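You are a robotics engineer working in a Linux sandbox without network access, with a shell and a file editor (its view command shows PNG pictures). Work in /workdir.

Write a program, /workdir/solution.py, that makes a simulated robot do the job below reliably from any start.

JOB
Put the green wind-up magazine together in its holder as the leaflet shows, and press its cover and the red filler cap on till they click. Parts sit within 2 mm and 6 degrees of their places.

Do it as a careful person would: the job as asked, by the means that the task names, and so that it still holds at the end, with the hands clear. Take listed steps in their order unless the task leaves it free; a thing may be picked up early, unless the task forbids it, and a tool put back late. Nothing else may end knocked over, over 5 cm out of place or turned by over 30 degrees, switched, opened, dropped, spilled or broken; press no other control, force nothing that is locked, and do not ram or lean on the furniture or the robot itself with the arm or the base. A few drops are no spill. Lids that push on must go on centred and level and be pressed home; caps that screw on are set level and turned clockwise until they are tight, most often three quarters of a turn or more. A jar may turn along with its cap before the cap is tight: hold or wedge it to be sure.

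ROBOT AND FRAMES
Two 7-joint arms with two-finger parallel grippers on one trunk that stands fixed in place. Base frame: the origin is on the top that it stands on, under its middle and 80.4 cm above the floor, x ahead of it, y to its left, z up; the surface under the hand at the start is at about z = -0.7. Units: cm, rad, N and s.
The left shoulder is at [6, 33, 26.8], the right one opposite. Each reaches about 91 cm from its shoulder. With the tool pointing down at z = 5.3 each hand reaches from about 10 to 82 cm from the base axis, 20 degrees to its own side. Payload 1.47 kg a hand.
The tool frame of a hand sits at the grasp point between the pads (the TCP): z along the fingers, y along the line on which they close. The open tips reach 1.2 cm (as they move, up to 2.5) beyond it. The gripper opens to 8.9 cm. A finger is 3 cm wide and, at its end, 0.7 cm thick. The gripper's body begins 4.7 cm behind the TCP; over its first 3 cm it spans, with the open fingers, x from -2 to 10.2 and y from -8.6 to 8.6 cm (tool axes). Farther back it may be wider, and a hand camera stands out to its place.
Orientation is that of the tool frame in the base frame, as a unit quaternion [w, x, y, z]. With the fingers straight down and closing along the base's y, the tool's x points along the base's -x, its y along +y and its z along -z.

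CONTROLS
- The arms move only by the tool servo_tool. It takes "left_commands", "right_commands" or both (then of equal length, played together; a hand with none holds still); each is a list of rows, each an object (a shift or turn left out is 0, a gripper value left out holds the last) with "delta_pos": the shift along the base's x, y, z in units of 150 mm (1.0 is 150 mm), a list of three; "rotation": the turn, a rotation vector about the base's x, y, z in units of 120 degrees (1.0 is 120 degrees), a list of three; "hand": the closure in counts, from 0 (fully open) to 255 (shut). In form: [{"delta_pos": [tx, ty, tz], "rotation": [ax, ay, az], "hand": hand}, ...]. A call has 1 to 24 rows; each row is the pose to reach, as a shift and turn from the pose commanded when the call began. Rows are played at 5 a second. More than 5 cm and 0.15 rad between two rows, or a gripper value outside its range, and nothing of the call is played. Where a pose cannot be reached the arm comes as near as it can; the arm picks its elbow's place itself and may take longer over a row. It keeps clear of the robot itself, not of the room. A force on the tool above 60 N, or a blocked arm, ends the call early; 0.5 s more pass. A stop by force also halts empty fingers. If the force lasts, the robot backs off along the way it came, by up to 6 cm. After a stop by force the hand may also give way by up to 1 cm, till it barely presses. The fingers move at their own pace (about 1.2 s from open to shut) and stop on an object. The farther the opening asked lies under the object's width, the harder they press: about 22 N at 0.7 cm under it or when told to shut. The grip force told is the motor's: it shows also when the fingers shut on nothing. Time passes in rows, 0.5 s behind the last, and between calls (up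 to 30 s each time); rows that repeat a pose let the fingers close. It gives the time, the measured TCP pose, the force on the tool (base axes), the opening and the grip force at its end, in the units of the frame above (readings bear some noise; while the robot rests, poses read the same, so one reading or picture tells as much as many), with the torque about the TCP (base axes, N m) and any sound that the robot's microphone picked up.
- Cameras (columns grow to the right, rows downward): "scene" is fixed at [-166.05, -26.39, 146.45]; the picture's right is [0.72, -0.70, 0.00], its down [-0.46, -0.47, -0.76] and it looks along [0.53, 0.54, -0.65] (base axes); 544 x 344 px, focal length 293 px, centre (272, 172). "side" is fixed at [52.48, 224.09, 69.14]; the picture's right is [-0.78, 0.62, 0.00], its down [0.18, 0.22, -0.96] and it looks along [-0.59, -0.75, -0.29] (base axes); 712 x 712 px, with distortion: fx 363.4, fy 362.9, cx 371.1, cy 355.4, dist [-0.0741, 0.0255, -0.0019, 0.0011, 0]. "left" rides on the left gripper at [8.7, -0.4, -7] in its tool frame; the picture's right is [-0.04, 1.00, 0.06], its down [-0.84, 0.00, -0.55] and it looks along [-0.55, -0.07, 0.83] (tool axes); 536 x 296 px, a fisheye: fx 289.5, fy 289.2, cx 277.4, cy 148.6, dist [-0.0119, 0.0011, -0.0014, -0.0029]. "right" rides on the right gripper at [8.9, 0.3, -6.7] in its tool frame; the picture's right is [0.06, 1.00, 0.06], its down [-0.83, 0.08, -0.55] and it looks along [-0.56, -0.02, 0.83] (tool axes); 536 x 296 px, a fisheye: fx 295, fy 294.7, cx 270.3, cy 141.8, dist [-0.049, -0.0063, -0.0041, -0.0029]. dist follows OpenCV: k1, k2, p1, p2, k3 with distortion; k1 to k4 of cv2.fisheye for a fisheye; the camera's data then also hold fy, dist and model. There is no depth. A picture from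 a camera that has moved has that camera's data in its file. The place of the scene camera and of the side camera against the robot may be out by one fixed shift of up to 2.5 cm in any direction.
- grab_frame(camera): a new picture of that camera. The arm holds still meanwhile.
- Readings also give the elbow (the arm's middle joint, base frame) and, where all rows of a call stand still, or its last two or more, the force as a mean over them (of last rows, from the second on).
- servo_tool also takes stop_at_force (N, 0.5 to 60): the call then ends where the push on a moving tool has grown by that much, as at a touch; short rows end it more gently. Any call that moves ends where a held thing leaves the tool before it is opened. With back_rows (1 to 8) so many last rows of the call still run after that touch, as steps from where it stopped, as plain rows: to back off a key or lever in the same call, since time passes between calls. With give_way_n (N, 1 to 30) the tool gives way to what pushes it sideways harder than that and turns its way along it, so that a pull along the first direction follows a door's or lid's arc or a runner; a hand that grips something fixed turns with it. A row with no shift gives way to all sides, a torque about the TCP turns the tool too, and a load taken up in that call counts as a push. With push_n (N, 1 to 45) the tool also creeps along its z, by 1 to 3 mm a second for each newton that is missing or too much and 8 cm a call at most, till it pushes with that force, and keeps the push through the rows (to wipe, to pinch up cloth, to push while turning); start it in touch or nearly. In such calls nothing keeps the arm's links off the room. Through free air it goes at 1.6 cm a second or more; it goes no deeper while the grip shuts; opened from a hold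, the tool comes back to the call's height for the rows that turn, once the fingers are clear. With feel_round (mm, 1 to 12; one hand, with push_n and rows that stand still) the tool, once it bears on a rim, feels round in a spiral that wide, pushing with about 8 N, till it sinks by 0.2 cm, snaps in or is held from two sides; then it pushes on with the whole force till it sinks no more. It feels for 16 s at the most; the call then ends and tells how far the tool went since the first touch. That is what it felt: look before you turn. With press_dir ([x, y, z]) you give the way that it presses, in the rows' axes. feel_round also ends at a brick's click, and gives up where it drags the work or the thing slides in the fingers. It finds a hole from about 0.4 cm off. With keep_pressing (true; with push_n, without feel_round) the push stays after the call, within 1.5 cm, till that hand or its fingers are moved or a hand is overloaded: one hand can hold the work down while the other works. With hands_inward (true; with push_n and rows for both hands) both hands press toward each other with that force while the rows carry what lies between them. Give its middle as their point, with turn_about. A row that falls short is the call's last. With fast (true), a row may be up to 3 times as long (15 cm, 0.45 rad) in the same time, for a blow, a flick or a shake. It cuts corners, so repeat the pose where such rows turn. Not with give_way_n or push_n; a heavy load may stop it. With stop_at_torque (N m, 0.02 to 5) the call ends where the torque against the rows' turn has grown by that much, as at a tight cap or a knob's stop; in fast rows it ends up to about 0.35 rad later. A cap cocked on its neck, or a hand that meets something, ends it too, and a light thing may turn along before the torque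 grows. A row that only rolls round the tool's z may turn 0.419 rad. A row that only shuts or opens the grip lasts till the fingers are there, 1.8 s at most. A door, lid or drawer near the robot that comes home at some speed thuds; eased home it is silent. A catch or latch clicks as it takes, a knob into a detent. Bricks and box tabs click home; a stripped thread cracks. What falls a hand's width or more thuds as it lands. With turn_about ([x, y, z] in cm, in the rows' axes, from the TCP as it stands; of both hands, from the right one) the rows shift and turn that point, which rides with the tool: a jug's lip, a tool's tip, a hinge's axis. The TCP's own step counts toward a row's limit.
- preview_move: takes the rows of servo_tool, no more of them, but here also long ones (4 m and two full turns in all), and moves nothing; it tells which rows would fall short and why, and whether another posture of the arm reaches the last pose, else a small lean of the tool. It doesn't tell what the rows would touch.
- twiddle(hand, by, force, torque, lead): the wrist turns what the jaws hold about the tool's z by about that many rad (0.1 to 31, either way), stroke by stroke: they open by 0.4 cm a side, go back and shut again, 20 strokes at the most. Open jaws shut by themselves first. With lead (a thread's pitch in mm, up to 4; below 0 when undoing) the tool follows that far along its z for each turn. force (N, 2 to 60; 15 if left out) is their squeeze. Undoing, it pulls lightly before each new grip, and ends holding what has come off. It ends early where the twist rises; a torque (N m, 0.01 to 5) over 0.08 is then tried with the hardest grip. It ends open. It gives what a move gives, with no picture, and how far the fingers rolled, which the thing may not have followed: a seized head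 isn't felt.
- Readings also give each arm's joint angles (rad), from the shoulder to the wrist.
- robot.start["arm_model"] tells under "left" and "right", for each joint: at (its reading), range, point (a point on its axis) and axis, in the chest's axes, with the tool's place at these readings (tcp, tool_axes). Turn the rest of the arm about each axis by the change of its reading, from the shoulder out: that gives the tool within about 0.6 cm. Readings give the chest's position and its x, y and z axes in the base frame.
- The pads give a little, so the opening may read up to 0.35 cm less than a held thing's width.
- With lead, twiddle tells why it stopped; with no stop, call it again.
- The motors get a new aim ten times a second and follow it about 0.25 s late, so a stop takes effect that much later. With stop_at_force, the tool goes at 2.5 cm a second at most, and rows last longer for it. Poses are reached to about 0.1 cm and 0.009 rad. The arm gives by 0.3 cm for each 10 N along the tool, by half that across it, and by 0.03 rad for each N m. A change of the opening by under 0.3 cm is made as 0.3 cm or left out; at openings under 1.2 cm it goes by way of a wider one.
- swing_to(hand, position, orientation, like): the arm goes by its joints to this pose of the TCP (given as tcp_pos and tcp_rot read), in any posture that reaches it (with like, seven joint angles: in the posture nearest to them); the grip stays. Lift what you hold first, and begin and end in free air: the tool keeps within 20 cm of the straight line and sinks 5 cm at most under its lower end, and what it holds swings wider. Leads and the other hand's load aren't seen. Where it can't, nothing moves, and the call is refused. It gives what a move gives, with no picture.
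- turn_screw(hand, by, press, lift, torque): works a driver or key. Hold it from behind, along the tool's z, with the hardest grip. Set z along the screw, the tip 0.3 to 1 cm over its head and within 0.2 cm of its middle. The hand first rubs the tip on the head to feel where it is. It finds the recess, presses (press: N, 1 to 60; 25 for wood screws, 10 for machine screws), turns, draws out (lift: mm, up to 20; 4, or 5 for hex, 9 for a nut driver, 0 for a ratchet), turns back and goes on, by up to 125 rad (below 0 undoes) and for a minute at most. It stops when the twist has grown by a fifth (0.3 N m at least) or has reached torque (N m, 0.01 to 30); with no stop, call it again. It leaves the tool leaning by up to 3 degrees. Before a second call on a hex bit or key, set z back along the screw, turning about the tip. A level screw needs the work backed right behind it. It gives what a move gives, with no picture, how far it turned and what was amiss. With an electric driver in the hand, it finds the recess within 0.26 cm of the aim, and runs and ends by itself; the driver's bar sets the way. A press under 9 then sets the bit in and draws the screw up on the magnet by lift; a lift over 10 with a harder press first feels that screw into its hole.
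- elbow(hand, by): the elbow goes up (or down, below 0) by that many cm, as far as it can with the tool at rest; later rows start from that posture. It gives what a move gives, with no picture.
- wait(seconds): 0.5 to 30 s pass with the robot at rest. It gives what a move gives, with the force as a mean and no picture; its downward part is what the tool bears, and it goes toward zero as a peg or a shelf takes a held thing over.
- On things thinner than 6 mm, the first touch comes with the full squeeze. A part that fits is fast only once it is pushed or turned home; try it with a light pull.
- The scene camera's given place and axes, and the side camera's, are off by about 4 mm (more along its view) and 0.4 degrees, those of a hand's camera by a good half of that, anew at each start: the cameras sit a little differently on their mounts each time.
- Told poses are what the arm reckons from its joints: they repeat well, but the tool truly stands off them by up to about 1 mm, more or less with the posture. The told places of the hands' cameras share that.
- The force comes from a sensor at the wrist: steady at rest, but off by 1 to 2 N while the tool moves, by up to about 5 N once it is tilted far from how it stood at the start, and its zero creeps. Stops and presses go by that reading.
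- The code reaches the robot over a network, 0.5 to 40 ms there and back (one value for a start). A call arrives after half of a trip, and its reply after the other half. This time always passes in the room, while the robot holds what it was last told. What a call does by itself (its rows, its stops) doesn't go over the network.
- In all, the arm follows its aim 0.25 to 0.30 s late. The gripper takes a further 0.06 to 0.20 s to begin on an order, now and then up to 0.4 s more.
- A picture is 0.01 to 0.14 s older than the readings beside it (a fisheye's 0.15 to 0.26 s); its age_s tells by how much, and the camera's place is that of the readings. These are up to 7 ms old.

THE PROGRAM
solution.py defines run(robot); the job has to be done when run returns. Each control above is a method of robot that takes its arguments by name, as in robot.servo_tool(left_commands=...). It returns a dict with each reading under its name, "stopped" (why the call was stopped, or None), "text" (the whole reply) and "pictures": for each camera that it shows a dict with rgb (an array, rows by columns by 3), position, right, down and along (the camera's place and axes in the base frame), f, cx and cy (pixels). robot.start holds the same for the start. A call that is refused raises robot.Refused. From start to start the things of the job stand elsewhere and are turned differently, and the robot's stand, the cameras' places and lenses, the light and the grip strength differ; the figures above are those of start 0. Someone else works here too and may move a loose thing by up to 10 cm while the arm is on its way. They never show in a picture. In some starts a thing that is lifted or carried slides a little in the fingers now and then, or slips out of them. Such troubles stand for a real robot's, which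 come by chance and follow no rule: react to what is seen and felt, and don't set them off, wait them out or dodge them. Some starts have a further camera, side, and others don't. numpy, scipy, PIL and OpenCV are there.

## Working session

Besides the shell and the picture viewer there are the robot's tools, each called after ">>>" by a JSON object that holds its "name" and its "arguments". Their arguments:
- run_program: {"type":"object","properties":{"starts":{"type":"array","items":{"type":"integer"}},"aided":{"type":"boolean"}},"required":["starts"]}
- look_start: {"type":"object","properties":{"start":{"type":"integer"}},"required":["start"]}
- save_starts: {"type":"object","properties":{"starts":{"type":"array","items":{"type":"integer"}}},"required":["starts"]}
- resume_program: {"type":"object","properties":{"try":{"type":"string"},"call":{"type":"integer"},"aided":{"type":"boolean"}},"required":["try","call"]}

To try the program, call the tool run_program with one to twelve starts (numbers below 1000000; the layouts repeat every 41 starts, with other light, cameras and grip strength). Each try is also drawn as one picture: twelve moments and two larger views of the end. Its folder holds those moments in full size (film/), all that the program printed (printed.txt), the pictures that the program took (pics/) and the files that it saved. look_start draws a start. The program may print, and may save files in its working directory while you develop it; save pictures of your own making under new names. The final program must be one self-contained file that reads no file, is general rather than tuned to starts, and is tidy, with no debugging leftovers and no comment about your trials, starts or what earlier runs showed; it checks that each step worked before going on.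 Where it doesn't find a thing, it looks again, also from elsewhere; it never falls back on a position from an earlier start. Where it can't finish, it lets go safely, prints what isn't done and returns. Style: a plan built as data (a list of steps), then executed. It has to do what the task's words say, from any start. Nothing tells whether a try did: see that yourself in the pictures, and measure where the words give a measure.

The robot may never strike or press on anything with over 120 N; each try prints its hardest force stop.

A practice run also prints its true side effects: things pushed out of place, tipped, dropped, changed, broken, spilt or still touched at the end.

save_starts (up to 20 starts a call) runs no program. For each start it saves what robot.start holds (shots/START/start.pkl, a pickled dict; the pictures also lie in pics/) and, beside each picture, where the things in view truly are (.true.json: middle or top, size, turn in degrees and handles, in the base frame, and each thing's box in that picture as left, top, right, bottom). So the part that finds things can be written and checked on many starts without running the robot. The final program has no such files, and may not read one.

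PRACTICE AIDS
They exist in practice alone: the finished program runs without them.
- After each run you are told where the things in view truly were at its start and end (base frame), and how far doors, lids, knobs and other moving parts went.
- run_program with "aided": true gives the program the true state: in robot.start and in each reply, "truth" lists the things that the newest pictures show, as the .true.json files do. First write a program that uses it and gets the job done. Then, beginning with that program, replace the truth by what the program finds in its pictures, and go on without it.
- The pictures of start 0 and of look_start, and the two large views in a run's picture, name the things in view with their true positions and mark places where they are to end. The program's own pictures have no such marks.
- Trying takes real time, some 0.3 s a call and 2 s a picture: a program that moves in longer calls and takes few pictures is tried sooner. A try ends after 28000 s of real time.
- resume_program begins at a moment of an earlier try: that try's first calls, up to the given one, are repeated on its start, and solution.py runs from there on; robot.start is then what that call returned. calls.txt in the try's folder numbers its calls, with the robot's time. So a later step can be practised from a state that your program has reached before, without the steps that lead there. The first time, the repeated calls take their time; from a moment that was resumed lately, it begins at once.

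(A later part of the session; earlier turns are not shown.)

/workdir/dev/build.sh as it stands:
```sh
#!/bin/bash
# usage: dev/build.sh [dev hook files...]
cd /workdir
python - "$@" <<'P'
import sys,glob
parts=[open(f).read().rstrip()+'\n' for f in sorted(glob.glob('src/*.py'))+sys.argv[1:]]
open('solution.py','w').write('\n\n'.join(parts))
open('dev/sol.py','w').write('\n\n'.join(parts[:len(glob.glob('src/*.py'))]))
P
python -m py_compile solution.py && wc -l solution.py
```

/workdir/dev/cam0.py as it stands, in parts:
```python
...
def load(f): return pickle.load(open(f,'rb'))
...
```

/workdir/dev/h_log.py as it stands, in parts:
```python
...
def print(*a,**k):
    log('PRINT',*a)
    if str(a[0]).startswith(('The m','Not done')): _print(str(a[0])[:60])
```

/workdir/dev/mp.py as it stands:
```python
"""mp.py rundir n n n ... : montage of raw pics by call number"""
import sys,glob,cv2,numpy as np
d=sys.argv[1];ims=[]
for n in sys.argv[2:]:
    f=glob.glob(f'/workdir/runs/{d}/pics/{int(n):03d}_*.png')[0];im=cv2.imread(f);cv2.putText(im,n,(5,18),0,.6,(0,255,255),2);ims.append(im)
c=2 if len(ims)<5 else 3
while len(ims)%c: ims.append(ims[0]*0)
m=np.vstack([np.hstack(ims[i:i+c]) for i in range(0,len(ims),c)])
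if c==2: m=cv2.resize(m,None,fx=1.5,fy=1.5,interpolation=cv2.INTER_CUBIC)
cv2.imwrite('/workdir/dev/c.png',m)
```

>>> {"name": "run_program", "arguments": {"starts": [1029,1032,1034], "aided": true}}

```text
start 1029: the program ran to its end; ended at 975 s after 584 calls; force stops 0; side effects: none; picture: runs/041_start1029/film.png
truly, at the start (base frame, cm): winding wheel middle [47.1, -10.5, 0.1], turned 171.0 degrees; spring drum middle [43.3, 4.2, 0.1], turned -96.0 degrees; idler gear middle [17.3, -11.4, 0.1], turned 158.0 degrees; feed gear middle [50.0, -4.5, 0.1], turned -116.0 degrees; orange feed tube middle [27.5, 17.0, 0.1], turned 46.0 degrees; ballast weight middle [10.8, 0.1, 0.1], turned -154.0 degrees; green magazine cover middle [37.7, -0.4, -0.1], turned -24.0 degrees; red filler cap middle [39.5, 8.2, -0.1], turned -154.0 degrees; yellow pellet bottle middle [22.9, -28.0, 6.3], turned 46.0 degrees; green magazine shell middle [27.7, -7.0, 1.0], turned -48.0 degrees; magazine leaflet middle [54.8, 16.1, 12.7], turned -47.0 degrees; brass thumb nut middle [58.0, -40.8, 4.2], turned -48.0 degrees; grey loader cover middle [62.7, -45.3, 3.0], turned -48.0 degrees; black crank middle [63.5, -46.2, 4.8], turned -48.0 degrees; blue loader body middle [63.1, -45.8, 2.6], turned -48.0 degrees; brass thumb nut middle [66.8, -50.4, 4.2], turned -48.0 degrees
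truly, at the end (base frame, cm): winding wheel middle [22.9, -1.8, 1.2], turned -161.0 degrees; spring drum middle [25.3, -4.5, 1.2], turned 51.0 degrees; idler gear middle [26.3, -7.3, 1.2], turned 141.0 degrees; feed gear middle [28.6, -8.1, 1.2], turned -14.0 degrees; orange feed tube middle [33.0, -10.3, 1.2], turned -48.0 degrees; ballast weight middle [30.7, -11.7, 1.2], turned 132.0 degrees; green magazine cover middle [27.7, -7.0, 1.8], turned -48.0 degrees; red filler cap middle [31.0, -11.0, 3.0], turned -112.0 degrees
The magazine is assembled.

start 1032: the program ran to its end; ended at 895 s after 531 calls; force stops 0; side effects: none; picture: runs/041_start1032/film.png
truly, at the start (base frame, cm): winding wheel middle [42.3, 45.3, 0.6], turned -80.0 degrees; spring drum middle [7.5, 59.8, 0.6], turned -143.0 degrees; idler gear middle [16.4, 34.5, 0.6], turned -109.0 degrees; feed gear middle [37.2, 53.7, 0.6], turned 70.0 degrees; orange feed tube middle [30.1, 23.8, 0.6], turned 62.0 degrees; ballast weight middle [16.8, 13.3, 0.6], turned 65.0 degrees; green magazine cover middle [27.1, 70.1, 0.5], turned -19.0 degrees; red filler cap middle [21.3, 24.0, 0.5], turned 15.0 degrees; yellow pellet bottle middle [39.9, 14.5, 6.8], turned 25.0 degrees; loader leaflet middle [64.2, -10.6, 14.4], turned -88.0 degrees; brass thumb nut middle [28.0, -4.8, 5.2], turned -88.0 degrees; black crank middle [28.8, -13.2, 5.9], turned -88.0 degrees; grey loader cover middle [28.7, -12.0, 3.9], turned -88.0 degrees; blue loader body middle [28.8, -12.6, 3.4], turned -88.0 degrees; brass thumb nut middle [28.6, -19.1, 5.2], turned -88.0 degrees; wooden roof middle [6.9, 86.4, 1.7], turned 7.0 degrees
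truly, at the end (base frame, cm): winding wheel middle [26.4, 50.3, 1.9], turned 60.0 degrees; spring drum middle [26.5, 46.3, 1.9], turned 160.0 degrees; feed gear middle [26.7, 41.1, 1.9], turned 103.0 degrees; orange feed tube middle [28.8, 36.2, 1.9], turned -88.0 degrees; green magazine cover middle [26.7, 42.5, 2.5], turned -88.0 degrees; red filler cap middle [26.7, 36.9, 3.8], turned 78.0 degrees
The magazine is assembled.

start 1034: the program ran to its end; ended at 861 s after 521 calls; force stops 0; side effects: none; picture: runs/041_start1034/film.png
truly, at the start (base frame, cm): winding wheel middle [6.8, 13.9, 0.4], turned 25.0 degrees; spring drum middle [21.7, 2.4, 0.4], turned 139.0 degrees; idler gear middle [41.6, 15.5, 0.4], turned -53.0 degrees; feed gear middle [13.9, 9.4, 0.4], turned 83.0 degrees; orange feed tube middle [43.3, 25.2, 0.4], turned 97.0 degrees; ballast weight middle [25.3, -14.0, 0.4], turned -67.0 degrees; green magazine cover middle [27.2, 22.2, 0.2], turned -168.0 degrees; red filler cap middle [12.8, -1.0, 0.2], turned -170.0 degrees; magazine leaflet middle [63.2, -4.2, 13.8], turned -99.0 degrees; yellow pellet bottle middle [39.8, -14.0, 6.7], turned 40.0 degrees; green magazine shell middle [29.9, 2.4, 1.5], turned -97.0 degrees; wooden roof middle [24.9, 54.2, 1.5], turned 1.0 degrees; target rail middle [30.8, 68.6, 0.2], turned 6.0 degrees; pen pot middle [60.1, 36.5, 4.6], turned -63.0 degrees; black clamp nut middle [11.3, 66.2, 0.5], turned -72.0 degrees
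truly, at the end (base frame, cm): winding wheel middle [30.7, 9.5, 1.7], turned 95.0 degrees; spring drum middle [30.3, 5.9, 1.7], turned 132.0 degrees; idler gear middle [28.8, 3.3, 1.7], turned -41.0 degrees; feed gear middle [29.7, 1.0, 1.7], turned 61.0 degrees; orange feed tube middle [30.9, -3.7, 1.7], turned -97.0 degrees; ballast weight middle [28.3, -2.9, 1.7], turned 83.0 degrees; green magazine cover middle [29.9, 2.4, 2.3], turned -97.0 degrees; red filler cap middle [29.0, -2.7, 3.7], turned 152.0 degrees
The magazine is assembled.
```

```bash
cd /workdir; for r in 1029 1032 1034; do echo $r; awk '/===== lay the cover/,/===== set the filler/' runs/041_start$r/log.txt | grep -E "TUBE OUT|lower insert|RESULT|PRINT|heard|lower touch|=====|force': 5" | sed "s/{'stopped.*/STOP/; s/green magazine //g; s/(0.0s)//; s/.*heard/heard/; s/xy \[[^]]*\]//; s/lower //" | cut -c1-120 | tr '\n' '|'; echo; done
```

```text
1029
===== lay the cover on #359|insert 0.20  |touch 0.08  |RESULT true -0.03,0.05,0.07 yaw 1 TILT 1|===== press the cover till it clicks #395|touch 0.27  |touch 0.26  |touch 0.27  |touch 0.25  |PRINT Trying to press the cover till it clicks: the cover did not click.|touch -0.17  |  #469 t799.2 servo r [35.91, -13.35, 3.43] F [1.0, -0.3, 0.2] w 0.0 19.5 {'stop_at_force': 5} STOP|PRINT Trying to press the cover till it clicks: the cover is not where it was seen.|touch -0.12  |  #495 t839.5 servo r [35.88, -13.35, 3.44] F [0.7, -0.2, 0.5] w 0.0 19.1 {'stop_at_force': 5} STOP|insert 0.32  |insert 0.04  |touch -0.03  |touch 0.16  |heard': 'snap'}|touch 0.05  |RESULT true 0.08,0.01,-0.03 yaw 0|===== set the filler cap in #540|
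1032
===== lay the cover on #341|insert 0.09  |touch 0.08  |RESULT true -0.06,0.09,0.05 yaw -0 TILT 1|===== press the cover till it clicks #377|touch 0.28  |touch 0.32  |touch 0.32  |touch 0.33  |PRINT Trying to press the cover till it clicks: the cover did not click.|touch 0.28  |insert -0.03  |touch -0.04  |touch 0.18  |heard': 'snap'}|touch 0.09  |RESULT true -0.17,0.09,0.05 yaw -0|===== set the filler cap in #486|
1034
===== lay the cover on #329|insert 0.17  |touch 0.15  |RESULT true -0.01,0.03,0.05 yaw -0 TILT 1|===== press the cover till it clicks #369|touch 0.34  |touch 0.35  |touch 0.33  |touch 0.30  |PRINT Trying to press the cover till it clicks: the cover did not click.|touch -0.15  |  #440 t725.3 servo r [30.49, -7.44, 4.1] F [-0.2, -2.0, 0.1] w 0.0 21.9 {'stop_at_force': 5} STOP|insert -0.07  |touch -0.01  |touch 0.18  |heard': 'snap'}|touch 0.10  |RESULT true -0.08,0.03,0.05 yaw -0|===== set the filler cap in #477|
```

```bash
cd /workdir; dev/build.sh; cat src/f_space.py; grep -n "class Relief" -A52 src/g_find.py
```

```text
2057 solution.py
# ---------------------------------------------------------------- free space

GRID_CORNER, GRID_SHAPE = np.array([-40, -100, 0]), (140, 220, 46)
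TALLEST = 30
AMPLE = 2.5
OVER_KIT = 7.5  # a height above the bench that clears the holder and all parts, which the relief leaves out


def tip_spheres(pose, opening):
    half, end = opening / 2 + 0.4, tip_reach(opening) - 0.4
    spheres = np.vstack([beads([-1.1, side * half, end - up], [1.1, side * half, end - up], 0.45 + 0.1 * up, 4)
                         for side in (-1, 1) for up in (0, 0.8, 2)])
    spheres[:, :3] = pose.world(spheres[:, :3])
    return spheres


def lowest_point(tool, opening, load):
    """The height of the lowest point of the hand and of its load."""
    spheres = np.vstack([hand_spheres(tool, opening), tip_spheres(tool, opening)])
    return np.r_[spheres[:, 2] - spheres[:, 3], tool.world(load)[:, 2]].min()


class Space:
    """Where the arms may go: inside a convex fence, above what stands on the bench and clear of the robot."""

    def __init__(self, arms):
        self.arms, self.fence = arms, np.zeros(len(COMPASS))
        self.posts = np.vstack([MAST, *map(Arm.pedestal, arms)])
        self.feet = np.array([np.zeros(2), *[arm.shoulder[:2] for arm in arms]])
        for arm in arms:
            self.allow(np.vstack([arm.body(arm.joints), MAST, [*arm.shoulder, 13]]))
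        self.set_relief(np.full(GRID_SHAPE[:2], TALLEST), 0.0)

    def other(self, arm):
        return self.arms[arm is self.arms[0]]

    def allow(self, spheres):
        self.fence = np.maximum(self.fence, (spheres[:, :2] @ COMPASS.T + spheres[:, 3:]).max(0))

    def set_relief(self, heights, bench):
        self.heights, self.corner = heights, GRID_CORNER + bench * UP
        solid = np.arange(GRID_SHAPE[2]) <= heights[..., None]
        self.distance = ndimage.distance_transform_edt(~solid) - (ndimage.distance_transform_edt(solid) - 1).clip(0)

    def height_at(self, point):
        return ndimage.map_coordinates(self.heights, (point - self.corner)[:2, None], order=0, mode="nearest")[0]

    def above_relief(self, spheres):
        """The gap to the relief. As that overstates things, gaps under 1 cm only shrink toward 0."""
        cells = (spheres[:, :3] - self.corner).T
        gap = (ndimage.map_coordinates(self.distance, cells, order=1, mode="nearest") - spheres[:, 3]).min()
        return gap if gap > 1 else 2 / (3 - gap)

    def room(self, arm, postures, opening, load=None):
        """About the least gap that the arm leaves in these postures while the other arm is parked.

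        With `load` (points in the tool's frame), these and the finger tips must clear the relief too.
        """
        other, pedestal, least = self.other(arm), arm.pedestal(), np.inf
        fixed = np.vstack([MAST_CORE, other.pedestal(), other.body(other.parking)])
        for joints in postures:
            tool = arm.chain(joints)[2]
            upper, lower = arm.links(joints)
            hand, tips = hand_spheres(tool, opening), tip_spheres(tool, opening)
            outer, whole = np.vstack([lower[4:], hand]), np.vstack([upper, lower, hand])
            if load is not None:
                tips = np.vstack([tips, np.c_[tool.world(load), np.zeros(len(load))]])
                outer = np.vstack([outer, tips])
            inside = (self.fence - whole[:, :2] @ COMPASS.T - whole[:, 3:]).min()
            # Less the margins that the robot keeps from itself, and more where it has turned moves down.
            refusals = max(len(arm.refused[:2]), sum(np.linalg.norm(place - tool.position) < 12 for place in arm.refused))
            spare = min(gap_between(whole, fixed) - 2 - 0.45 * refusals, gap_between(hand, pedestal) - 2,
                        gap_between(lower[4:], pedestal) + 0.5, gap_between(tips, self.posts) - 0.6)
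            least = min(least, AMPLE + 2 * inside, self.above_relief(outer), 0.7 + min(spare, 2 * spare))
        return least

    def sight_gap(self, arm, pose, target):
        """By how much the camera's line of sight to the target passes the robot's posts."""
        return gap_between(beads(pose.world(arm.lens), target + UP, 0, 16), self.posts)

    def room_at(self, arm, poses, opening, load=None):
        postures = []
        for pose in poses:
            postures.append(arm.posture(pose))
            if postures[-1] is None:
                return -np.inf
        return self.room(arm, postures, opening, load)

    def route(self, arm, goal, load):
        """The lowest way to the goal that leaves ample room, else the roomiest: its room and its stops."""
        start, end = arm.polar(arm.aim), arm.polar(goal)
        wanted = min(self.room(arm, [arm.joints], arm.opening, load), self.room_at(arm, [goal], arm.opening, load))
        wanted = min(AMPLE, wanted - 0.12 * abs(wanted) - 0.02)
        floor = min(self.corner[2] + OVER_KIT, *[lowest_point(tool, arm.opening, load) for tool in (arm.chain(arm.joints)[2], goal)])
        best = -np.inf, []
        for height, bulge in product(np.arange(min(start[2], end[2]), 60, 5), (0, 7, -7, 15, -15)):
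            hops = int(max(np.max(np.abs(end - start) / (9, 1.0, np.inf, 7, 0.35)), abs(bulge) / 4)) + 1
            shares = np.linspace(0, 1, hops + 1)
            path = start + shares[:, None] * (end - start)
            path[:, 0] += bulge * np.sin(np.pi * shares)
            path[:, 2] = path[:, 2].clip(height)
            poses = [arm.aim.at_height(height)][:int(height > start[2] + 0.2)]
            poses += [arm.from_polar(*place) for place in path[1:-1]]
            poses += [goal.at_height(height)][:int(height > end[2] + 0.2)] + [goal]
            postures = [arm.posture(pose) for pose in poses]
            if any(joints is None for joints in postures):
                continue
            room = np.inf
            for before, after in zip([arm.joints, *postures], postures):
                way = np.linspace(before, after, int(np.max(np.abs(after - before) * (12, 10, 6, 8, 4, 5, 2.5))) + 2)[1:]
                dip = floor - min(lowest_point(arm.chain(joints)[2], arm.opening, load) for joints in way)
                room = min(room, self.room(arm, way, arm.opening, load), AMPLE - 6 * (dip - 0.35))
                if room < best[0]:
                    break
            if room > best[0] + 0.03:
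                best = room, list(zip(poses, postures))
            if best[0] >= wanted:
                break
        return best
246:class Relief:
247-    """What else stands round the holder: space through which the bench or the kit has been seen is empty."""
248-
249-    def __init__(self, holder, feet):
250-        ground = np.indices((*GRID_SHAPE[:2], 1))[..., 0].transpose(1, 2, 0) + GRID_CORNER
251-        self.near = np.all(np.abs(holder.pose.local(ground)) < (62, 40, 50), axis=-1)
252-        self.ground, self.from_foot = ground[self.near], np.abs(ground[:, :, None, :2] - feet).max(3).min(2)
253-        self.seen, self.empty, self.pale = np.zeros((3, *self.near.shape, TALLEST + 1), np.uint16)
254-
255-    def carve(self, overview, level, kit):
256-        view, bare = overview.view, overview.bare.copy()
257-        for thing in kit:
258-            outline = thing.world(thing.edges(view.eye, 1.0)[:, 0])
259-            if view.sees(outline).any():
260-                outline = cv2.convexHull(view.project(outline).astype(np.int32))
261-                cv2.polylines(cv2.fillConvexPoly(bare, outline, 1), [outline], True, 1, 10)
262-        for layer in range(TALLEST + 1):
263-            points = self.ground + (level + layer) * UP
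264-            visible, pixels = view.sees(points), view.project(points)
265-            self.seen[self.near, layer] += visible
266-            self.empty[self.near, layer] += visible * sample(bare, pixels, cv2.INTER_NEAREST)
267-            self.pale[self.near, layer] += visible & (sample(overview.chroma, pixels) < 0.3)
268-
269-    def heights(self):
270-        """Leaves out the robot's own feet, and the ground near them that it hides from every view."""
271-        solid, tops = self.empty == 0, np.arange(1, TALLEST + 2)
272-        standing = np.logical_and.accumulate(solid, axis=2).sum(2)
273-        standing[(self.from_foot < 22) & (self.seen[..., 0] == 0)] = 0
274-        # Of a clear bottle only the coloured cap shows, which seems to float and is narrower than the bottle.
275-        caps = ndimage.binary_opening(solid & (self.seen > 1) & (self.pale == 0) & (tops < 19), np.ones((2, 2, 2)))
276-        caps = (caps * tops).max(2)
277-        bottles = ndimage.grey_dilation(caps * (caps > standing + 5), 5)
278-        return ndimage.grey_opening(np.max([standing, caps, bottles], axis=0) * (self.from_foot > 9), 2)
```

>>> {"name": "save_starts", "arguments": {"starts": [2019,2060,2101,2142,2183,2224,2265,2306,2347,2388]}}

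```text
shots/2019: start.pkl, pics/000_scene.true.json, pics/000_right.true.json, pics/000_left.true.json, pics/000_side.true.json
shots/2060: start.pkl, pics/000_scene.true.json, pics/000_right.true.json, pics/000_left.true.json, pics/000_side.true.json
shots/2101: start.pkl, pics/000_scene.true.json, pics/000_right.true.json, pics/000_left.true.json, pics/000_side.true.json
shots/2142: start.pkl, pics/000_scene.true.json, pics/000_right.true.json, pics/000_left.true.json, pics/000_side.true.json
shots/2183: start.pkl, pics/000_scene.true.json, pics/000_right.true.json, pics/000_left.true.json, pics/000_side.true.json
shots/2224: start.pkl, pics/000_scene.true.json, pics/000_right.true.json, pics/000_left.true.json, pics/000_side.true.json
shots/2265: start.pkl, pics/000_scene.true.json, pics/000_right.true.json, pics/000_left.true.json, pics/000_side.true.json
shots/2306: start.pkl, pics/000_scene.true.json, pics/000_right.true.json, pics/000_left.true.json, pics/000_side.true.json
shots/2347: start.pkl, pics/000_scene.true.json, pics/000_right.true.json, pics/000_left.true.json, pics/000_side.true.json
shots/2388: start.pkl, pics/000_scene.true.json, pics/000_right.true.json, pics/000_left.true.json, pics/000_side.true.json
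```

```bash
cd /workdir && python - <<'E'
import json,glob,pickle
for s in [10]+list(range(2019,2389,41)):
    T={}
    for f in glob.glob(f'shots/{s}/pics/*.true.json'):
        j=json.load(open(f))
        for x in (j if isinstance(j,list) else j.get('things',[])): T[x['name']]=x
    st=pickle.load(open(f'shots/{s}/start.pkl','rb'));l=T.get('magazine leaflet',{})
    print(s,l.get('centre'),l.get('yaw'),l.get('tilt'),st['right_tcp_pos'],st['left_tcp_pos'],'cover' if 'green magazine cover' in T else '-')
E
```

```text
10 [62.5, 13.0, 13.3] -89.0 0 [38.79, 5.34, 29.89] [42.36, 50.54, 25.82] cover
2019 [30.6, -13.7, 8.4] -5.0 98 [37.7, -10.48, 30.84] [31.21, 23.68, 25.61] cover
2060 [62.5, 13.0, 13.3] -89.0 0 [46.06, 4.16, 24.17] [33.92, 41.28, 34.94] cover
2101 [26.5, -7.4, 7.2] 3.0 97 [41.29, -31.39, 27.01] [45.94, 5.5, 34.39] cover
2142 [62.5, 13.0, 13.3] -89.0 0 [46.08, 4.88, 25.59] [40.0, 46.7, 33.59] cover
2183 [62.5, 13.0, 13.3] -89.0 0 [45.71, 7.22, 27.9] [37.36, 48.11, 29.79] cover
2224 [62.5, 13.0, 13.3] -88.0 0 [46.24, 1.27, 27.08] [36.69, 55.38, 34.93] cover
2265 [28.0, -15.9, 8.0] -8.0 93 [66.54, -33.01, 21.59] [31.27, 23.56, 30.37] cover
2306 [22.9, -13.2, 7.5] -15.0 95 [38.04, -9.43, 33.66] [31.78, 22.88, 34.13] cover
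2347 [23.8, -11.1, 8.1] -15.0 100 [38.5, -6.69, 32.59] [38.74, 25.44, 34.64] cover
2388 [62.5, 13.0, 13.3] -89.0 0 [45.54, 8.14, 26.42] [43.31, 45.99, 34.9] cover
```

```bash
cd /workdir && dev/build.sh && rm -rf dev/src_042 && cp -r src dev/src_042
```

```text
2057 solution.py
```

>>> {"name": "run_program", "arguments": {"starts": [1036,1037,1038,1039,1040,1041,1042,1043,1044,1045,1046,1047]}}

```text
start 1036: the program ran to its end; ended at 953 s after 566 calls; force stops 0; side effects: none; picture: runs/043_start1036/film.png
truly, at the start (base frame, cm): winding wheel middle [34.0, 9.0, 0.4], turned -54.0 degrees; spring drum middle [47.7, 40.5, 0.4], turned -32.0 degrees; idler gear middle [18.5, 24.7, 0.4], turned 152.0 degrees; feed gear middle [16.9, 31.8, 0.4], turned -173.0 degrees; orange feed tube middle [40.6, 59.1, 0.4], turned 24.0 degrees; ballast weight middle [22.8, 44.1, 0.4], turned -96.0 degrees; green magazine cover middle [40.0, 35.5, 0.3], turned -94.0 degrees; red filler cap middle [30.5, 21.3, 0.3], turned 134.0 degrees; green magazine shell middle [31.5, 33.9, 1.3], turned -95.0 degrees; yellow pellet bottle middle [57.5, 67.4, 5.9], turned -102.0 degrees; magazine leaflet middle [62.2, 31.5, 11.0], turned -96.0 degrees; brass thumb nut middle [27.2, -11.8, 4.5], turned -95.0 degrees; black crank middle [27.0, -19.0, 5.1], turned -95.0 degrees; wooden roof middle [27.0, 72.6, 1.5], turned 27.0 degrees; grey loader cover middle [27.1, -17.9, 3.3], turned -95.0 degrees; blue loader body middle [27.0, -18.4, 2.9], turned -95.0 degrees
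truly, at the end (base frame, cm): winding wheel middle [32.1, 40.5, 1.5], turned 3.0 degrees; spring drum middle [31.8, 37.1, 1.5], turned -79.0 degrees; feed gear middle [31.4, 32.7, 1.5], turned 9.0 degrees; orange feed tube middle [32.6, 28.4, 1.5], turned -95.0 degrees; ballast weight middle [30.3, 29.0, 1.5], turned 84.0 degrees; green magazine cover middle [31.5, 33.9, 2.1], turned -95.0 degrees; red filler cap middle [30.9, 29.2, 3.3], turned 145.0 degrees
The magazine is assembled.

start 1037: the program ran to its end; ended at 689 s after 420 calls; force stops 0; side effects: none; picture: runs/043_start1037/film.png
truly, at the start (base frame, cm): winding wheel middle [38.2, 18.6, 0.5], turned 136.0 degrees; spring drum middle [39.6, 52.4, 0.5], turned -85.0 degrees; idler gear middle [14.8, 51.9, 0.5], turned -2.0 degrees; feed gear middle [46.3, 43.8, 0.5], turned -176.0 degrees; orange feed tube middle [24.5, 40.3, 0.5], turned 174.0 degrees; ballast weight middle [49.3, 53.2, 0.5], turned -168.0 degrees; green magazine cover middle [43.3, 6.0, 0.4], turned -73.0 degrees; red filler cap middle [31.1, 47.2, 0.4], turned 141.0 degrees; brass thumb nut middle [29.2, -13.4, 4.7], turned -95.0 degrees; pen pot middle [63.7, 6.2, 4.7], turned -118.0 degrees; black crank middle [28.9, -21.1, 5.4], turned -95.0 degrees; black clamp nut middle [10.1, 90.8, 0.7], turned -65.0 degrees; grey loader cover middle [29.0, -19.9, 3.5], turned -95.0 degrees; wooden roof middle [27.2, 76.2, 1.8], turned -25.0 degrees; blue loader body middle [29.0, -20.5, 3.1], turned -95.0 degrees; black clamp nut middle [6.9, 97.3, 0.7], turned -134.0 degrees
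truly, at the end (base frame, cm): spring drum middle [34.0, 37.3, 1.7], turned -109.0 degrees; orange feed tube middle [34.9, 27.9, 1.7], turned -94.0 degrees; ballast weight middle [32.4, 28.5, 1.7], turned 85.0 degrees; green magazine cover middle [33.7, 33.9, 2.3], turned -95.0 degrees; red filler cap middle [33.1, 28.7, 3.5], turned 107.0 degrees
The magazine is assembled.

start 1038: the program ran to its end; ended at 674 s after 434 calls; force stops 0; side effects: none; picture: runs/043_start1038/film.png
truly, at the start (base frame, cm): winding wheel middle [47.0, -10.2, 0.9], turned 97.0 degrees; spring drum middle [39.2, 13.9, 0.9], turned -72.0 degrees; idler gear middle [44.1, 15.8, 0.9], turned -98.0 degrees; feed gear middle [33.5, 35.2, 0.9], turned -174.0 degrees; orange feed tube middle [9.7, -8.6, 0.9], turned 87.0 degrees; ballast weight middle [41.8, -0.2, 0.9], turned 161.0 degrees; green magazine cover middle [40.5, 28.3, 0.7], turned 90.0 degrees; red filler cap middle [19.0, -2.4, 0.7], turned -5.0 degrees; green magazine shell middle [28.8, 10.9, 1.8], turned -88.0 degrees; pen pot middle [42.9, 51.5, 5.0], turned -101.0 degrees; magazine leaflet middle [62.0, 14.2, 14.0], turned -88.0 degrees; brass thumb nut middle [29.7, -36.1, 4.9], turned -88.0 degrees; wooden roof middle [14.8, 47.9, 2.1], turned 5.0 degrees; black crank middle [30.3, -43.5, 5.5], turned -88.0 degrees; grey loader cover middle [30.3, -42.4, 3.8], turned -88.0 degrees
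truly, at the end (base frame, cm): winding wheel middle [28.6, 17.8, 2.0], turned -97.0 degrees; orange feed tube middle [30.6, 5.3, 2.0], turned -88.0 degrees; ballast weight middle [28.1, 5.7, 2.0], turned 91.0 degrees; green magazine cover middle [28.8, 11.0, 2.6], turned -88.0 degrees; red filler cap middle [28.7, 6.0, 3.7], turned 11.0 degrees
Trying to seat the idler gear: the idler gear is not where it was seen.
The magazine is assembled.

start 1039: the program ran to its end; ended at 784 s after 480 calls; force stops 0; side effects: none; picture: runs/043_start1039/film.png
truly, at the start (base frame, cm): winding wheel middle [11.3, -12.3, 0.2], turned -61.0 degrees; spring drum middle [12.3, 19.9, 0.2], turned -175.0 degrees; idler gear middle [8.4, 12.3, 0.2], turned 104.0 degrees; feed gear middle [30.2, 31.1, 0.2], turned -48.0 degrees; orange feed tube middle [47.3, 0.4, 0.2], turned -4.0 degrees; ballast weight middle [41.6, 16.0, 0.2], turned 129.0 degrees; green magazine cover middle [34.9, -15.1, 0.1], turned -156.0 degrees; red filler cap middle [14.8, 5.3, 0.1], turned -29.0 degrees; yellow pellet bottle middle [48.8, -26.7, 6.6], turned 29.0 degrees; magazine leaflet middle [63.2, 5.1, 12.4], turned -94.0 degrees; pen pot middle [45.8, 36.1, 4.5], turned 150.0 degrees; green magazine shell middle [27.3, 7.7, 1.2], turned -94.0 degrees; brass thumb nut middle [23.1, -44.9, 4.5], turned -94.0 degrees; black crank middle [23.0, -52.9, 5.1], turned -94.0 degrees; grey loader cover middle [23.0, -51.7, 3.3], turned -94.0 degrees; loader leaflet middle [58.9, -54.3, 12.4], turned -94.0 degrees
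truly, at the end (base frame, cm): winding wheel middle [27.8, 15.0, 1.4], turned -4.0 degrees; spring drum middle [27.6, 11.2, 1.4], turned 7.0 degrees; idler gear middle [26.2, 8.5, 1.4], turned -4.0 degrees; orange feed tube middle [28.7, 1.5, 1.4], turned -94.0 degrees; ballast weight middle [26.1, 2.1, 1.4], turned 86.0 degrees; green magazine cover middle [27.4, 7.7, 2.0], turned -94.0 degrees; red filler cap middle [26.8, 2.4, 3.2], turned -47.0 degrees
The magazine is assembled.

start 1040: the program ran to its end; ended at 912 s after 557 calls; force stops 0; side effects: none; picture: runs/043_start1040/film.png
truly, at the start (base frame, cm): winding wheel middle [33.1, 9.3, 0.0], turned -99.0 degrees; spring drum middle [34.1, 17.2, 0.0], turned 11.0 degrees; idler gear middle [10.6, -3.8, 0.0], turned -6.0 degrees; feed gear middle [30.6, 31.2, 0.0], turned -94.0 degrees; orange feed tube middle [4.4, 8.9, 0.0], turned -124.0 degrees; ballast weight middle [16.2, -5.1, 0.0], turned 116.0 degrees; green magazine cover middle [35.9, -5.5, -0.2], turned 63.0 degrees; red filler cap middle [22.2, -22.1, -0.2], turned -30.0 degrees; magazine leaflet middle [55.7, 8.2, 12.0], turned -95.0 degrees; pen pot middle [35.2, -33.7, 4.2], turned -60.0 degrees; green magazine shell middle [20.5, 8.5, 0.9], turned -95.0 degrees; yellow pellet bottle middle [20.0, 43.5, 6.2], turned -86.0 degrees
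truly, at the end (base frame, cm): winding wheel middle [21.2, 16.1, 1.2], turned 38.0 degrees; spring drum middle [20.8, 12.2, 1.2], turned 10.0 degrees; feed gear middle [20.3, 7.1, 1.2], turned -100.0 degrees; orange feed tube middle [21.7, 2.0, 1.2], turned -95.0 degrees; ballast weight middle [19.0, 2.7, 1.2], turned -96.0 degrees; green magazine cover middle [20.5, 8.5, 1.8], turned -95.0 degrees; red filler cap middle [19.7, 3.0, 3.0], turned -34.0 degrees
Trying to seat the winding wheel: the winding wheel is not where it was seen.
Trying to seat the ballast weight: the ballast weight is not in the fingers.
The magazine is assembled.

start 1041: the program ran to its end; ended at 811 s after 507 calls; force stops 0; side effects: none; picture: runs/043_start1041/film.png
truly, at the start (base frame, cm): winding wheel middle [13.3, -10.2, 0.5], turned -170.0 degrees; spring drum middle [22.9, 26.8, 0.5], turned -141.0 degrees; idler gear middle [15.7, 15.8, 0.5], turned -127.0 degrees; feed gear middle [40.5, 8.5, 0.5], turned -39.0 degrees; orange feed tube middle [33.8, -1.8, 0.5], turned 167.0 degrees; ballast weight middle [32.8, 10.3, 0.5], turned -41.0 degrees; green magazine cover middle [32.8, 28.9, 0.4], turned 58.0 degrees; red filler cap middle [36.5, -12.1, 0.4], turned -94.0 degrees; magazine leaflet middle [57.9, 10.6, 12.8], turned -87.0 degrees; green magazine shell middle [25.9, 6.7, 1.4], turned -86.0 degrees; pen pot middle [39.1, -27.9, 4.5], turned 60.0 degrees; wooden roof middle [14.8, 50.4, 1.6], turned -5.0 degrees; brass thumb nut middle [28.5, -37.8, 4.4], turned -86.0 degrees
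truly, at the end (base frame, cm): winding wheel middle [25.4, 13.1, 1.6], turned -117.0 degrees; spring drum middle [25.7, 9.8, 1.6], turned 104.0 degrees; idler gear middle [24.8, 7.3, 1.6], turned -122.0 degrees; feed gear middle [25.9, 5.5, 1.6], turned -21.0 degrees; orange feed tube middle [27.8, 1.4, 1.6], turned -86.0 degrees; ballast weight middle [25.4, 1.6, 1.6], turned -86.0 degrees; green magazine cover middle [25.9, 6.7, 2.1], turned -86.0 degrees; red filler cap middle [26.0, 2.0, 3.2], turned -60.0 degrees
Trying to seat the ballast weight: the ballast weight is not in the fingers.
The magazine is assembled.

start 1042: the program ran to its end; ended at 971 s after 590 calls; force stops 0; side effects: none; picture: runs/043_start1042/film.png
truly, at the start (base frame, cm): winding wheel middle [13.5, -2.2, 0.5], turned -101.0 degrees; spring drum middle [32.2, 28.3, 0.5], turned 66.0 degrees; idler gear middle [12.3, 18.9, 0.5], turned -50.0 degrees; feed gear middle [43.0, 28.2, 0.5], turned 149.0 degrees; orange feed tube middle [38.1, 6.0, 0.5], turned 120.0 degrees; ballast weight middle [24.6, -13.6, 0.6], turned 160.0 degrees; green magazine cover middle [34.9, -11.5, 0.4], turned 72.0 degrees; red filler cap middle [4.5, -13.2, 0.4], turned 25.0 degrees; magazine leaflet middle [54.6, -3.2, 13.6], turned -95.0 degrees; yellow pellet bottle middle [37.7, 18.5, 6.6], turned 80.0 degrees; green magazine shell middle [25.1, 3.0, 1.6], turned -96.0 degrees; pen pot middle [54.4, 40.2, 4.7], turned -46.0 degrees
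truly, at the end (base frame, cm): winding wheel middle [25.8, 10.2, 1.8], turned -76.0 degrees; spring drum middle [25.5, 6.5, 1.8], turned 92.0 degrees; orange feed tube middle [26.3, -3.1, 1.8], turned -95.0 degrees; ballast weight middle [23.8, -2.4, 1.8], turned 84.0 degrees; green magazine cover middle [25.1, 3.0, 2.4], turned -96.0 degrees; red filler cap middle [24.4, -2.2, 3.6], turned -90.0 degrees
Trying to set the filler cap in: the red filler cap is not in the fingers.
The magazine is assembled.

start 1043: the program ran to its end; ended at 503 s after 267 calls; force stops 0; side effects: none; picture: runs/043_start1043/film.png
truly, at the start (base frame, cm): winding wheel middle [33.0, -13.9, 0.0], turned -159.0 degrees; spring drum middle [37.8, -15.2, 0.0], turned -45.0 degrees; idler gear middle [14.1, 7.4, 0.0], turned -80.0 degrees; feed gear middle [37.6, 4.0, 0.0], turned 112.0 degrees; orange feed tube middle [46.5, 14.2, 0.0], turned 54.0 degrees; ballast weight middle [39.1, 38.3, 0.0], turned -144.0 degrees; green magazine cover middle [11.6, -9.8, -0.1], turned -68.0 degrees; magazine leaflet middle [60.8, 9.7, 11.9], turned -85.0 degrees; brass thumb nut middle [31.3, -36.4, 4.1], turned -84.0 degrees; green magazine shell middle [27.1, 7.3, 0.9], turned -84.0 degrees; loader leaflet middle [67.4, -39.1, 11.9], turned -84.0 degrees; black crank middle [32.5, -43.9, 4.7], turned -84.0 degrees; grey loader cover middle [32.4, -42.7, 3.0], turned -84.0 degrees; blue loader body middle [32.4, -43.3, 2.5], turned -84.0 degrees; brass thumb nut middle [32.7, -49.1, 4.1], turned -84.0 degrees
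truly, at the end (base frame, cm): winding wheel middle [33.0, -13.9, 0.0], turned -159.0 degrees; spring drum middle [26.2, 13.0, 2.0], turned -14.0 degrees; idler gear middle [14.1, 7.4, 0.0], turned -80.0 degrees; feed gear middle [37.6, 4.0, 0.0], turned 112.0 degrees; orange feed tube middle [46.5, 14.2, 0.0], turned 54.0 degrees; ballast weight middle [39.1, 38.3, 0.0], turned -144.0 degrees; green magazine cover middle [11.6, -9.8, -0.1], turned -68.0 degrees
Trying to seat the spring drum: the spring drum does not sit in its place.
Trying to seat the spring drum: the spring drum was not found.
Trying to seat the spring drum: the spring drum is not where it was seen.
Trying to seat the spring drum: there is no way to the spring drum.
Trying to seat the spring drum: no hand has room to take the spring drum.
Trying to seat the spring drum: there is no way to the spring drum.
Trying to seat the spring drum: no hand has room to take the spring drum.
Trying to seat the spring drum: there is no way to the spring drum.
Trying to seat the spring drum: no hand has room to take the spring drum.
Trying to seat the spring drum: there is no way to the spring drum.
Not done: seat the spring drum; seat the winding wheel; seat the idler gear; seat the feed gear; seat the orange feed tube; seat the ballast weight; lay the cover on; press the cover till it clicks; set the filler cap in; press the filler cap till it clicks.

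start 1044: the program ran to its end; ended at 920 s after 563 calls; force stops 0; side effects: none; picture: runs/043_start1044/film.png
truly, at the start (base frame, cm): winding wheel middle [20.2, 23.4, 0.4], turned -25.0 degrees; spring drum middle [8.8, -2.8, 0.4], turned -138.0 degrees; idler gear middle [16.4, 6.0, 0.4], turned 144.0 degrees; feed gear middle [15.0, -17.2, 0.4], turned -91.0 degrees; orange feed tube middle [29.4, -19.3, 0.4], turned -25.0 degrees; ballast weight middle [19.0, -0.9, 0.4], turned -69.0 degrees; green magazine cover middle [40.8, 0.8, 0.2], turned -129.0 degrees; red filler cap middle [23.7, 29.2, 0.2], turned -160.0 degrees; yellow pellet bottle middle [44.5, 40.1, 6.3], turned 122.0 degrees; magazine leaflet middle [61.0, 7.3, 13.2], turned -90.0 degrees; green magazine shell middle [27.9, 7.0, 1.4], turned -93.0 degrees; loader leaflet middle [59.3, -46.5, 13.2], turned -93.0 degrees; wooden roof middle [18.6, 47.0, 1.3], turned -3.0 degrees; brass thumb nut middle [25.4, -38.0, 4.8], turned -93.0 degrees
truly, at the end (base frame, cm): winding wheel middle [28.2, 14.4, 1.6], turned -136.0 degrees; spring drum middle [28.0, 10.6, 1.6], turned -18.0 degrees; feed gear middle [27.8, 5.5, 1.6], turned 4.0 degrees; orange feed tube middle [29.4, 0.6, 1.6], turned -92.0 degrees; ballast weight middle [26.7, 1.2, 1.6], turned -93.0 degrees; green magazine cover middle [27.9, 7.0, 2.2], turned -93.0 degrees; red filler cap middle [27.4, 1.5, 3.5], turned 93.0 degrees
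Trying to seat the winding wheel: there is no way to the winding wheel.
Trying to seat the feed gear: there is no way to the feed gear.
Trying to seat the feed gear: there is no way to the feed gear.
Trying to seat the feed gear: there is no way to the feed gear.
The magazine is assembled.

start 1045: the program ran to its end; ended at 856 s after 515 calls; force stops 0; side effects: none; picture: runs/043_start1045/film.png
truly, at the start (base frame, cm): winding wheel middle [33.2, 58.7, 0.4], turned -100.0 degrees; spring drum middle [18.9, 44.3, 0.4], turned -68.0 degrees; idler gear middle [17.9, 27.1, 0.4], turned 121.0 degrees; feed gear middle [26.0, 51.0, 0.4], turned -8.0 degrees; orange feed tube middle [45.3, 15.5, 0.4], turned -66.0 degrees; ballast weight middle [37.7, 49.4, 0.4], turned -89.0 degrees; green magazine cover middle [47.7, 56.7, 0.3], turned 98.0 degrees; red filler cap middle [20.7, 21.8, 0.3], turned -70.0 degrees; brass thumb nut middle [28.5, -11.0, 4.5], turned -94.0 degrees; black crank middle [28.3, -19.2, 5.1], turned -94.0 degrees; green magazine shell middle [32.4, 33.6, 1.4], turned -94.0 degrees; grey loader cover middle [28.4, -17.9, 3.3], turned -94.0 degrees; blue loader body middle [28.4, -18.6, 2.9], turned -94.0 degrees; brass thumb nut middle [27.5, -24.8, 4.5], turned -94.0 degrees; loader leaflet middle [63.5, -20.6, 14.2], turned -94.0 degrees; magazine leaflet middle [68.4, 36.0, 14.2], turned -93.0 degrees
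truly, at the end (base frame, cm): winding wheel middle [32.9, 41.0, 1.6], turned 120.0 degrees; spring drum middle [32.6, 37.2, 1.6], turned -167.0 degrees; feed gear middle [32.3, 32.2, 1.6], turned -57.0 degrees; orange feed tube middle [33.7, 27.2, 1.6], turned -94.0 degrees; ballast weight middle [31.0, 27.9, 1.6], turned -94.0 degrees; green magazine cover middle [32.4, 33.6, 2.1], turned -94.0 degrees; red filler cap middle [31.8, 28.2, 3.3], turned 166.0 degrees
Trying to seat the idler gear: the idler gear is not where it was seen.
The magazine is assembled.

start 1046: the program ran to its end; ended at 1342 s after 704 calls; force stops 0; side effects: none; picture: runs/043_start1046/film.png
truly, at the start (base frame, cm): winding wheel middle [21.2, 2.6, 0.3], turned 164.0 degrees; spring drum middle [17.0, 10.0, 0.3], turned -51.0 degrees; idler gear middle [47.0, 1.9, 0.3], turned 87.0 degrees; feed gear middle [50.6, 8.6, 0.3], turned -5.0 degrees; orange feed tube middle [35.8, 23.9, 0.3], turned -47.0 degrees; ballast weight middle [29.8, 23.1, 0.3], turned -89.0 degrees; green magazine cover middle [40.6, -3.4, 0.2], turned -93.0 degrees; red filler cap middle [44.4, 29.7, 0.2], turned 12.0 degrees; pen pot middle [36.8, -28.2, 4.6], turned -10.0 degrees; magazine leaflet middle [66.2, 2.6, 14.1], turned -93.0 degrees; green magazine shell middle [30.0, 2.0, 1.3], turned -93.0 degrees; brass thumb nut middle [27.2, -47.0, 4.7], turned -93.0 degrees
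truly, at the end (base frame, cm): winding wheel middle [30.3, 9.5, 1.6], turned 176.0 degrees; spring drum middle [30.1, 5.7, 1.6], turned -86.0 degrees; idler gear middle [28.8, 2.9, 1.6], turned 143.0 degrees; feed gear middle [29.9, 0.6, 1.6], turned 51.0 degrees; orange feed tube middle [31.2, -4.2, 1.7], turned -93.0 degrees; ballast weight middle [28.7, -3.7, 1.6], turned -93.0 degrees; green magazine cover middle [36.4, -1.9, 0.9], turned -96.0 degrees; red filler cap middle [44.4, 29.7, 0.2], turned 12.0 degrees
Trying to seat the feed gear: the feed gear is not in the fingers.
Trying to lay the cover on: the green magazine cover is not in the fingers.
Trying to lay the cover on: the fingers could not close on the green magazine cover.
Trying to lay the cover on: the green magazine cover was not found.
Trying to lay the cover on: the fingers could not close on the green magazine cover.
Trying to lay the cover on: the fingers could not close on the green magazine cover.
Trying to lay the cover on: the fingers could not close on the green magazine cover.
Trying to lay the cover on: the green magazine cover is not where it was seen.
Trying to lay the cover on: the green magazine cover is not where it was seen.
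Trying to lay the cover on: the green magazine cover was not found.
Trying to lay the cover on: the green magazine cover is not where it was seen.
Not done: lay the cover on; press the cover till it clicks; set the filler cap in; press the filler cap till it clicks.

start 1047: the program ran to its end; ended at 825 s after 514 calls; force stops 0; side effects: none; picture: runs/043_start1047/film.png
truly, at the start (base frame, cm): winding wheel middle [12.8, 25.6, 0.4], turned -62.0 degrees; spring drum middle [15.9, 2.7, 0.4], turned 38.0 degrees; idler gear middle [28.0, -11.9, 0.4], turned -138.0 degrees; feed gear middle [28.5, -19.3, 0.4], turned -95.0 degrees; orange feed tube middle [30.6, 27.8, 0.4], turned -40.0 degrees; ballast weight middle [45.9, 7.5, 0.4], turned -61.0 degrees; green magazine cover middle [36.4, 7.9, 0.3], turned -96.0 degrees; red filler cap middle [17.4, -8.4, 0.3], turned -174.0 degrees; magazine leaflet middle [64.5, 1.8, 12.7], turned -87.0 degrees; green magazine shell middle [27.0, 3.0, 1.4], turned -86.0 degrees
truly, at the end (base frame, cm): winding wheel middle [12.8, 25.6, 0.4], turned -62.0 degrees; spring drum middle [26.8, 6.5, 1.6], turned 26.0 degrees; idler gear middle [28.0, -11.9, 0.4], turned -138.0 degrees; feed gear middle [28.5, -19.3, 0.4], turned -95.0 degrees; orange feed tube middle [30.6, 27.8, 0.4], turned -40.0 degrees; ballast weight middle [45.9, 7.5, 0.4], turned -75.0 degrees; green magazine cover middle [36.4, 7.9, 0.3], turned -96.0 degrees; red filler cap middle [17.4, -8.4, 0.3], turned -174.0 degrees
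Trying to seat the winding wheel: the winding wheel was not found.
Trying to seat the winding wheel: the hand could not get down to the winding wheel.
Trying to seat the winding wheel: the winding wheel was not found.
Trying to seat the winding wheel: the fingers could not close on the winding wheel.
Trying to seat the winding wheel: the winding wheel was not found.
Trying to seat the winding wheel: the winding wheel is not where it was seen.
Trying to seat the winding wheel: the winding wheel was not found.
Trying to seat the winding wheel: the winding wheel was not found.
Trying to seat the winding wheel: the fingers could not close on the winding wheel.
Trying to seat the winding wheel: the winding wheel was not found.
Not done: seat the winding wheel; seat the idler gear; seat the feed gear; seat the orange feed tube; seat the ballast weight; lay the cover on; press the cover till it clicks; set the filler cap in; press the filler cap till it clicks.
```

```bash
cd /workdir; paste <(grep grab_frame runs/043_start1043/calls.txt | cut -d' ' -f1) <(ls runs/043_start1043/pics | grep png | grep -v ^000 | cut -c1-5) | tr '\t\n' ': '
```

```text
8:009_r 18:022_r 22:027_r 28:034_r 33:040_r 37:045_r 46:056_l 53:065_l 57:069_l 61:074_l 67:081_l 71:086_l 75:091_l 79:095_l 99:120_r 102:123_r 106:128_r 110:132_r 114:137_r 118:141_r 122:146_r 133:159_r 138:165_r 141:168_r 146:174_r 151:179_r 163:193_r 167:197_r 170:201_r 174:205_r 177:208_r 180:212_r 185:218_r 189:222_r 193:227_r 196:230_r 201:235_r 212:249_l 216:253_l 219:257_l 230:269_r 237:277_r 243:283_r 
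```

```bash
cd /workdir && python dev/mp.py 043_start1043 159 168 174 179 193 205 208 212 235
```

```text
(no output)
```

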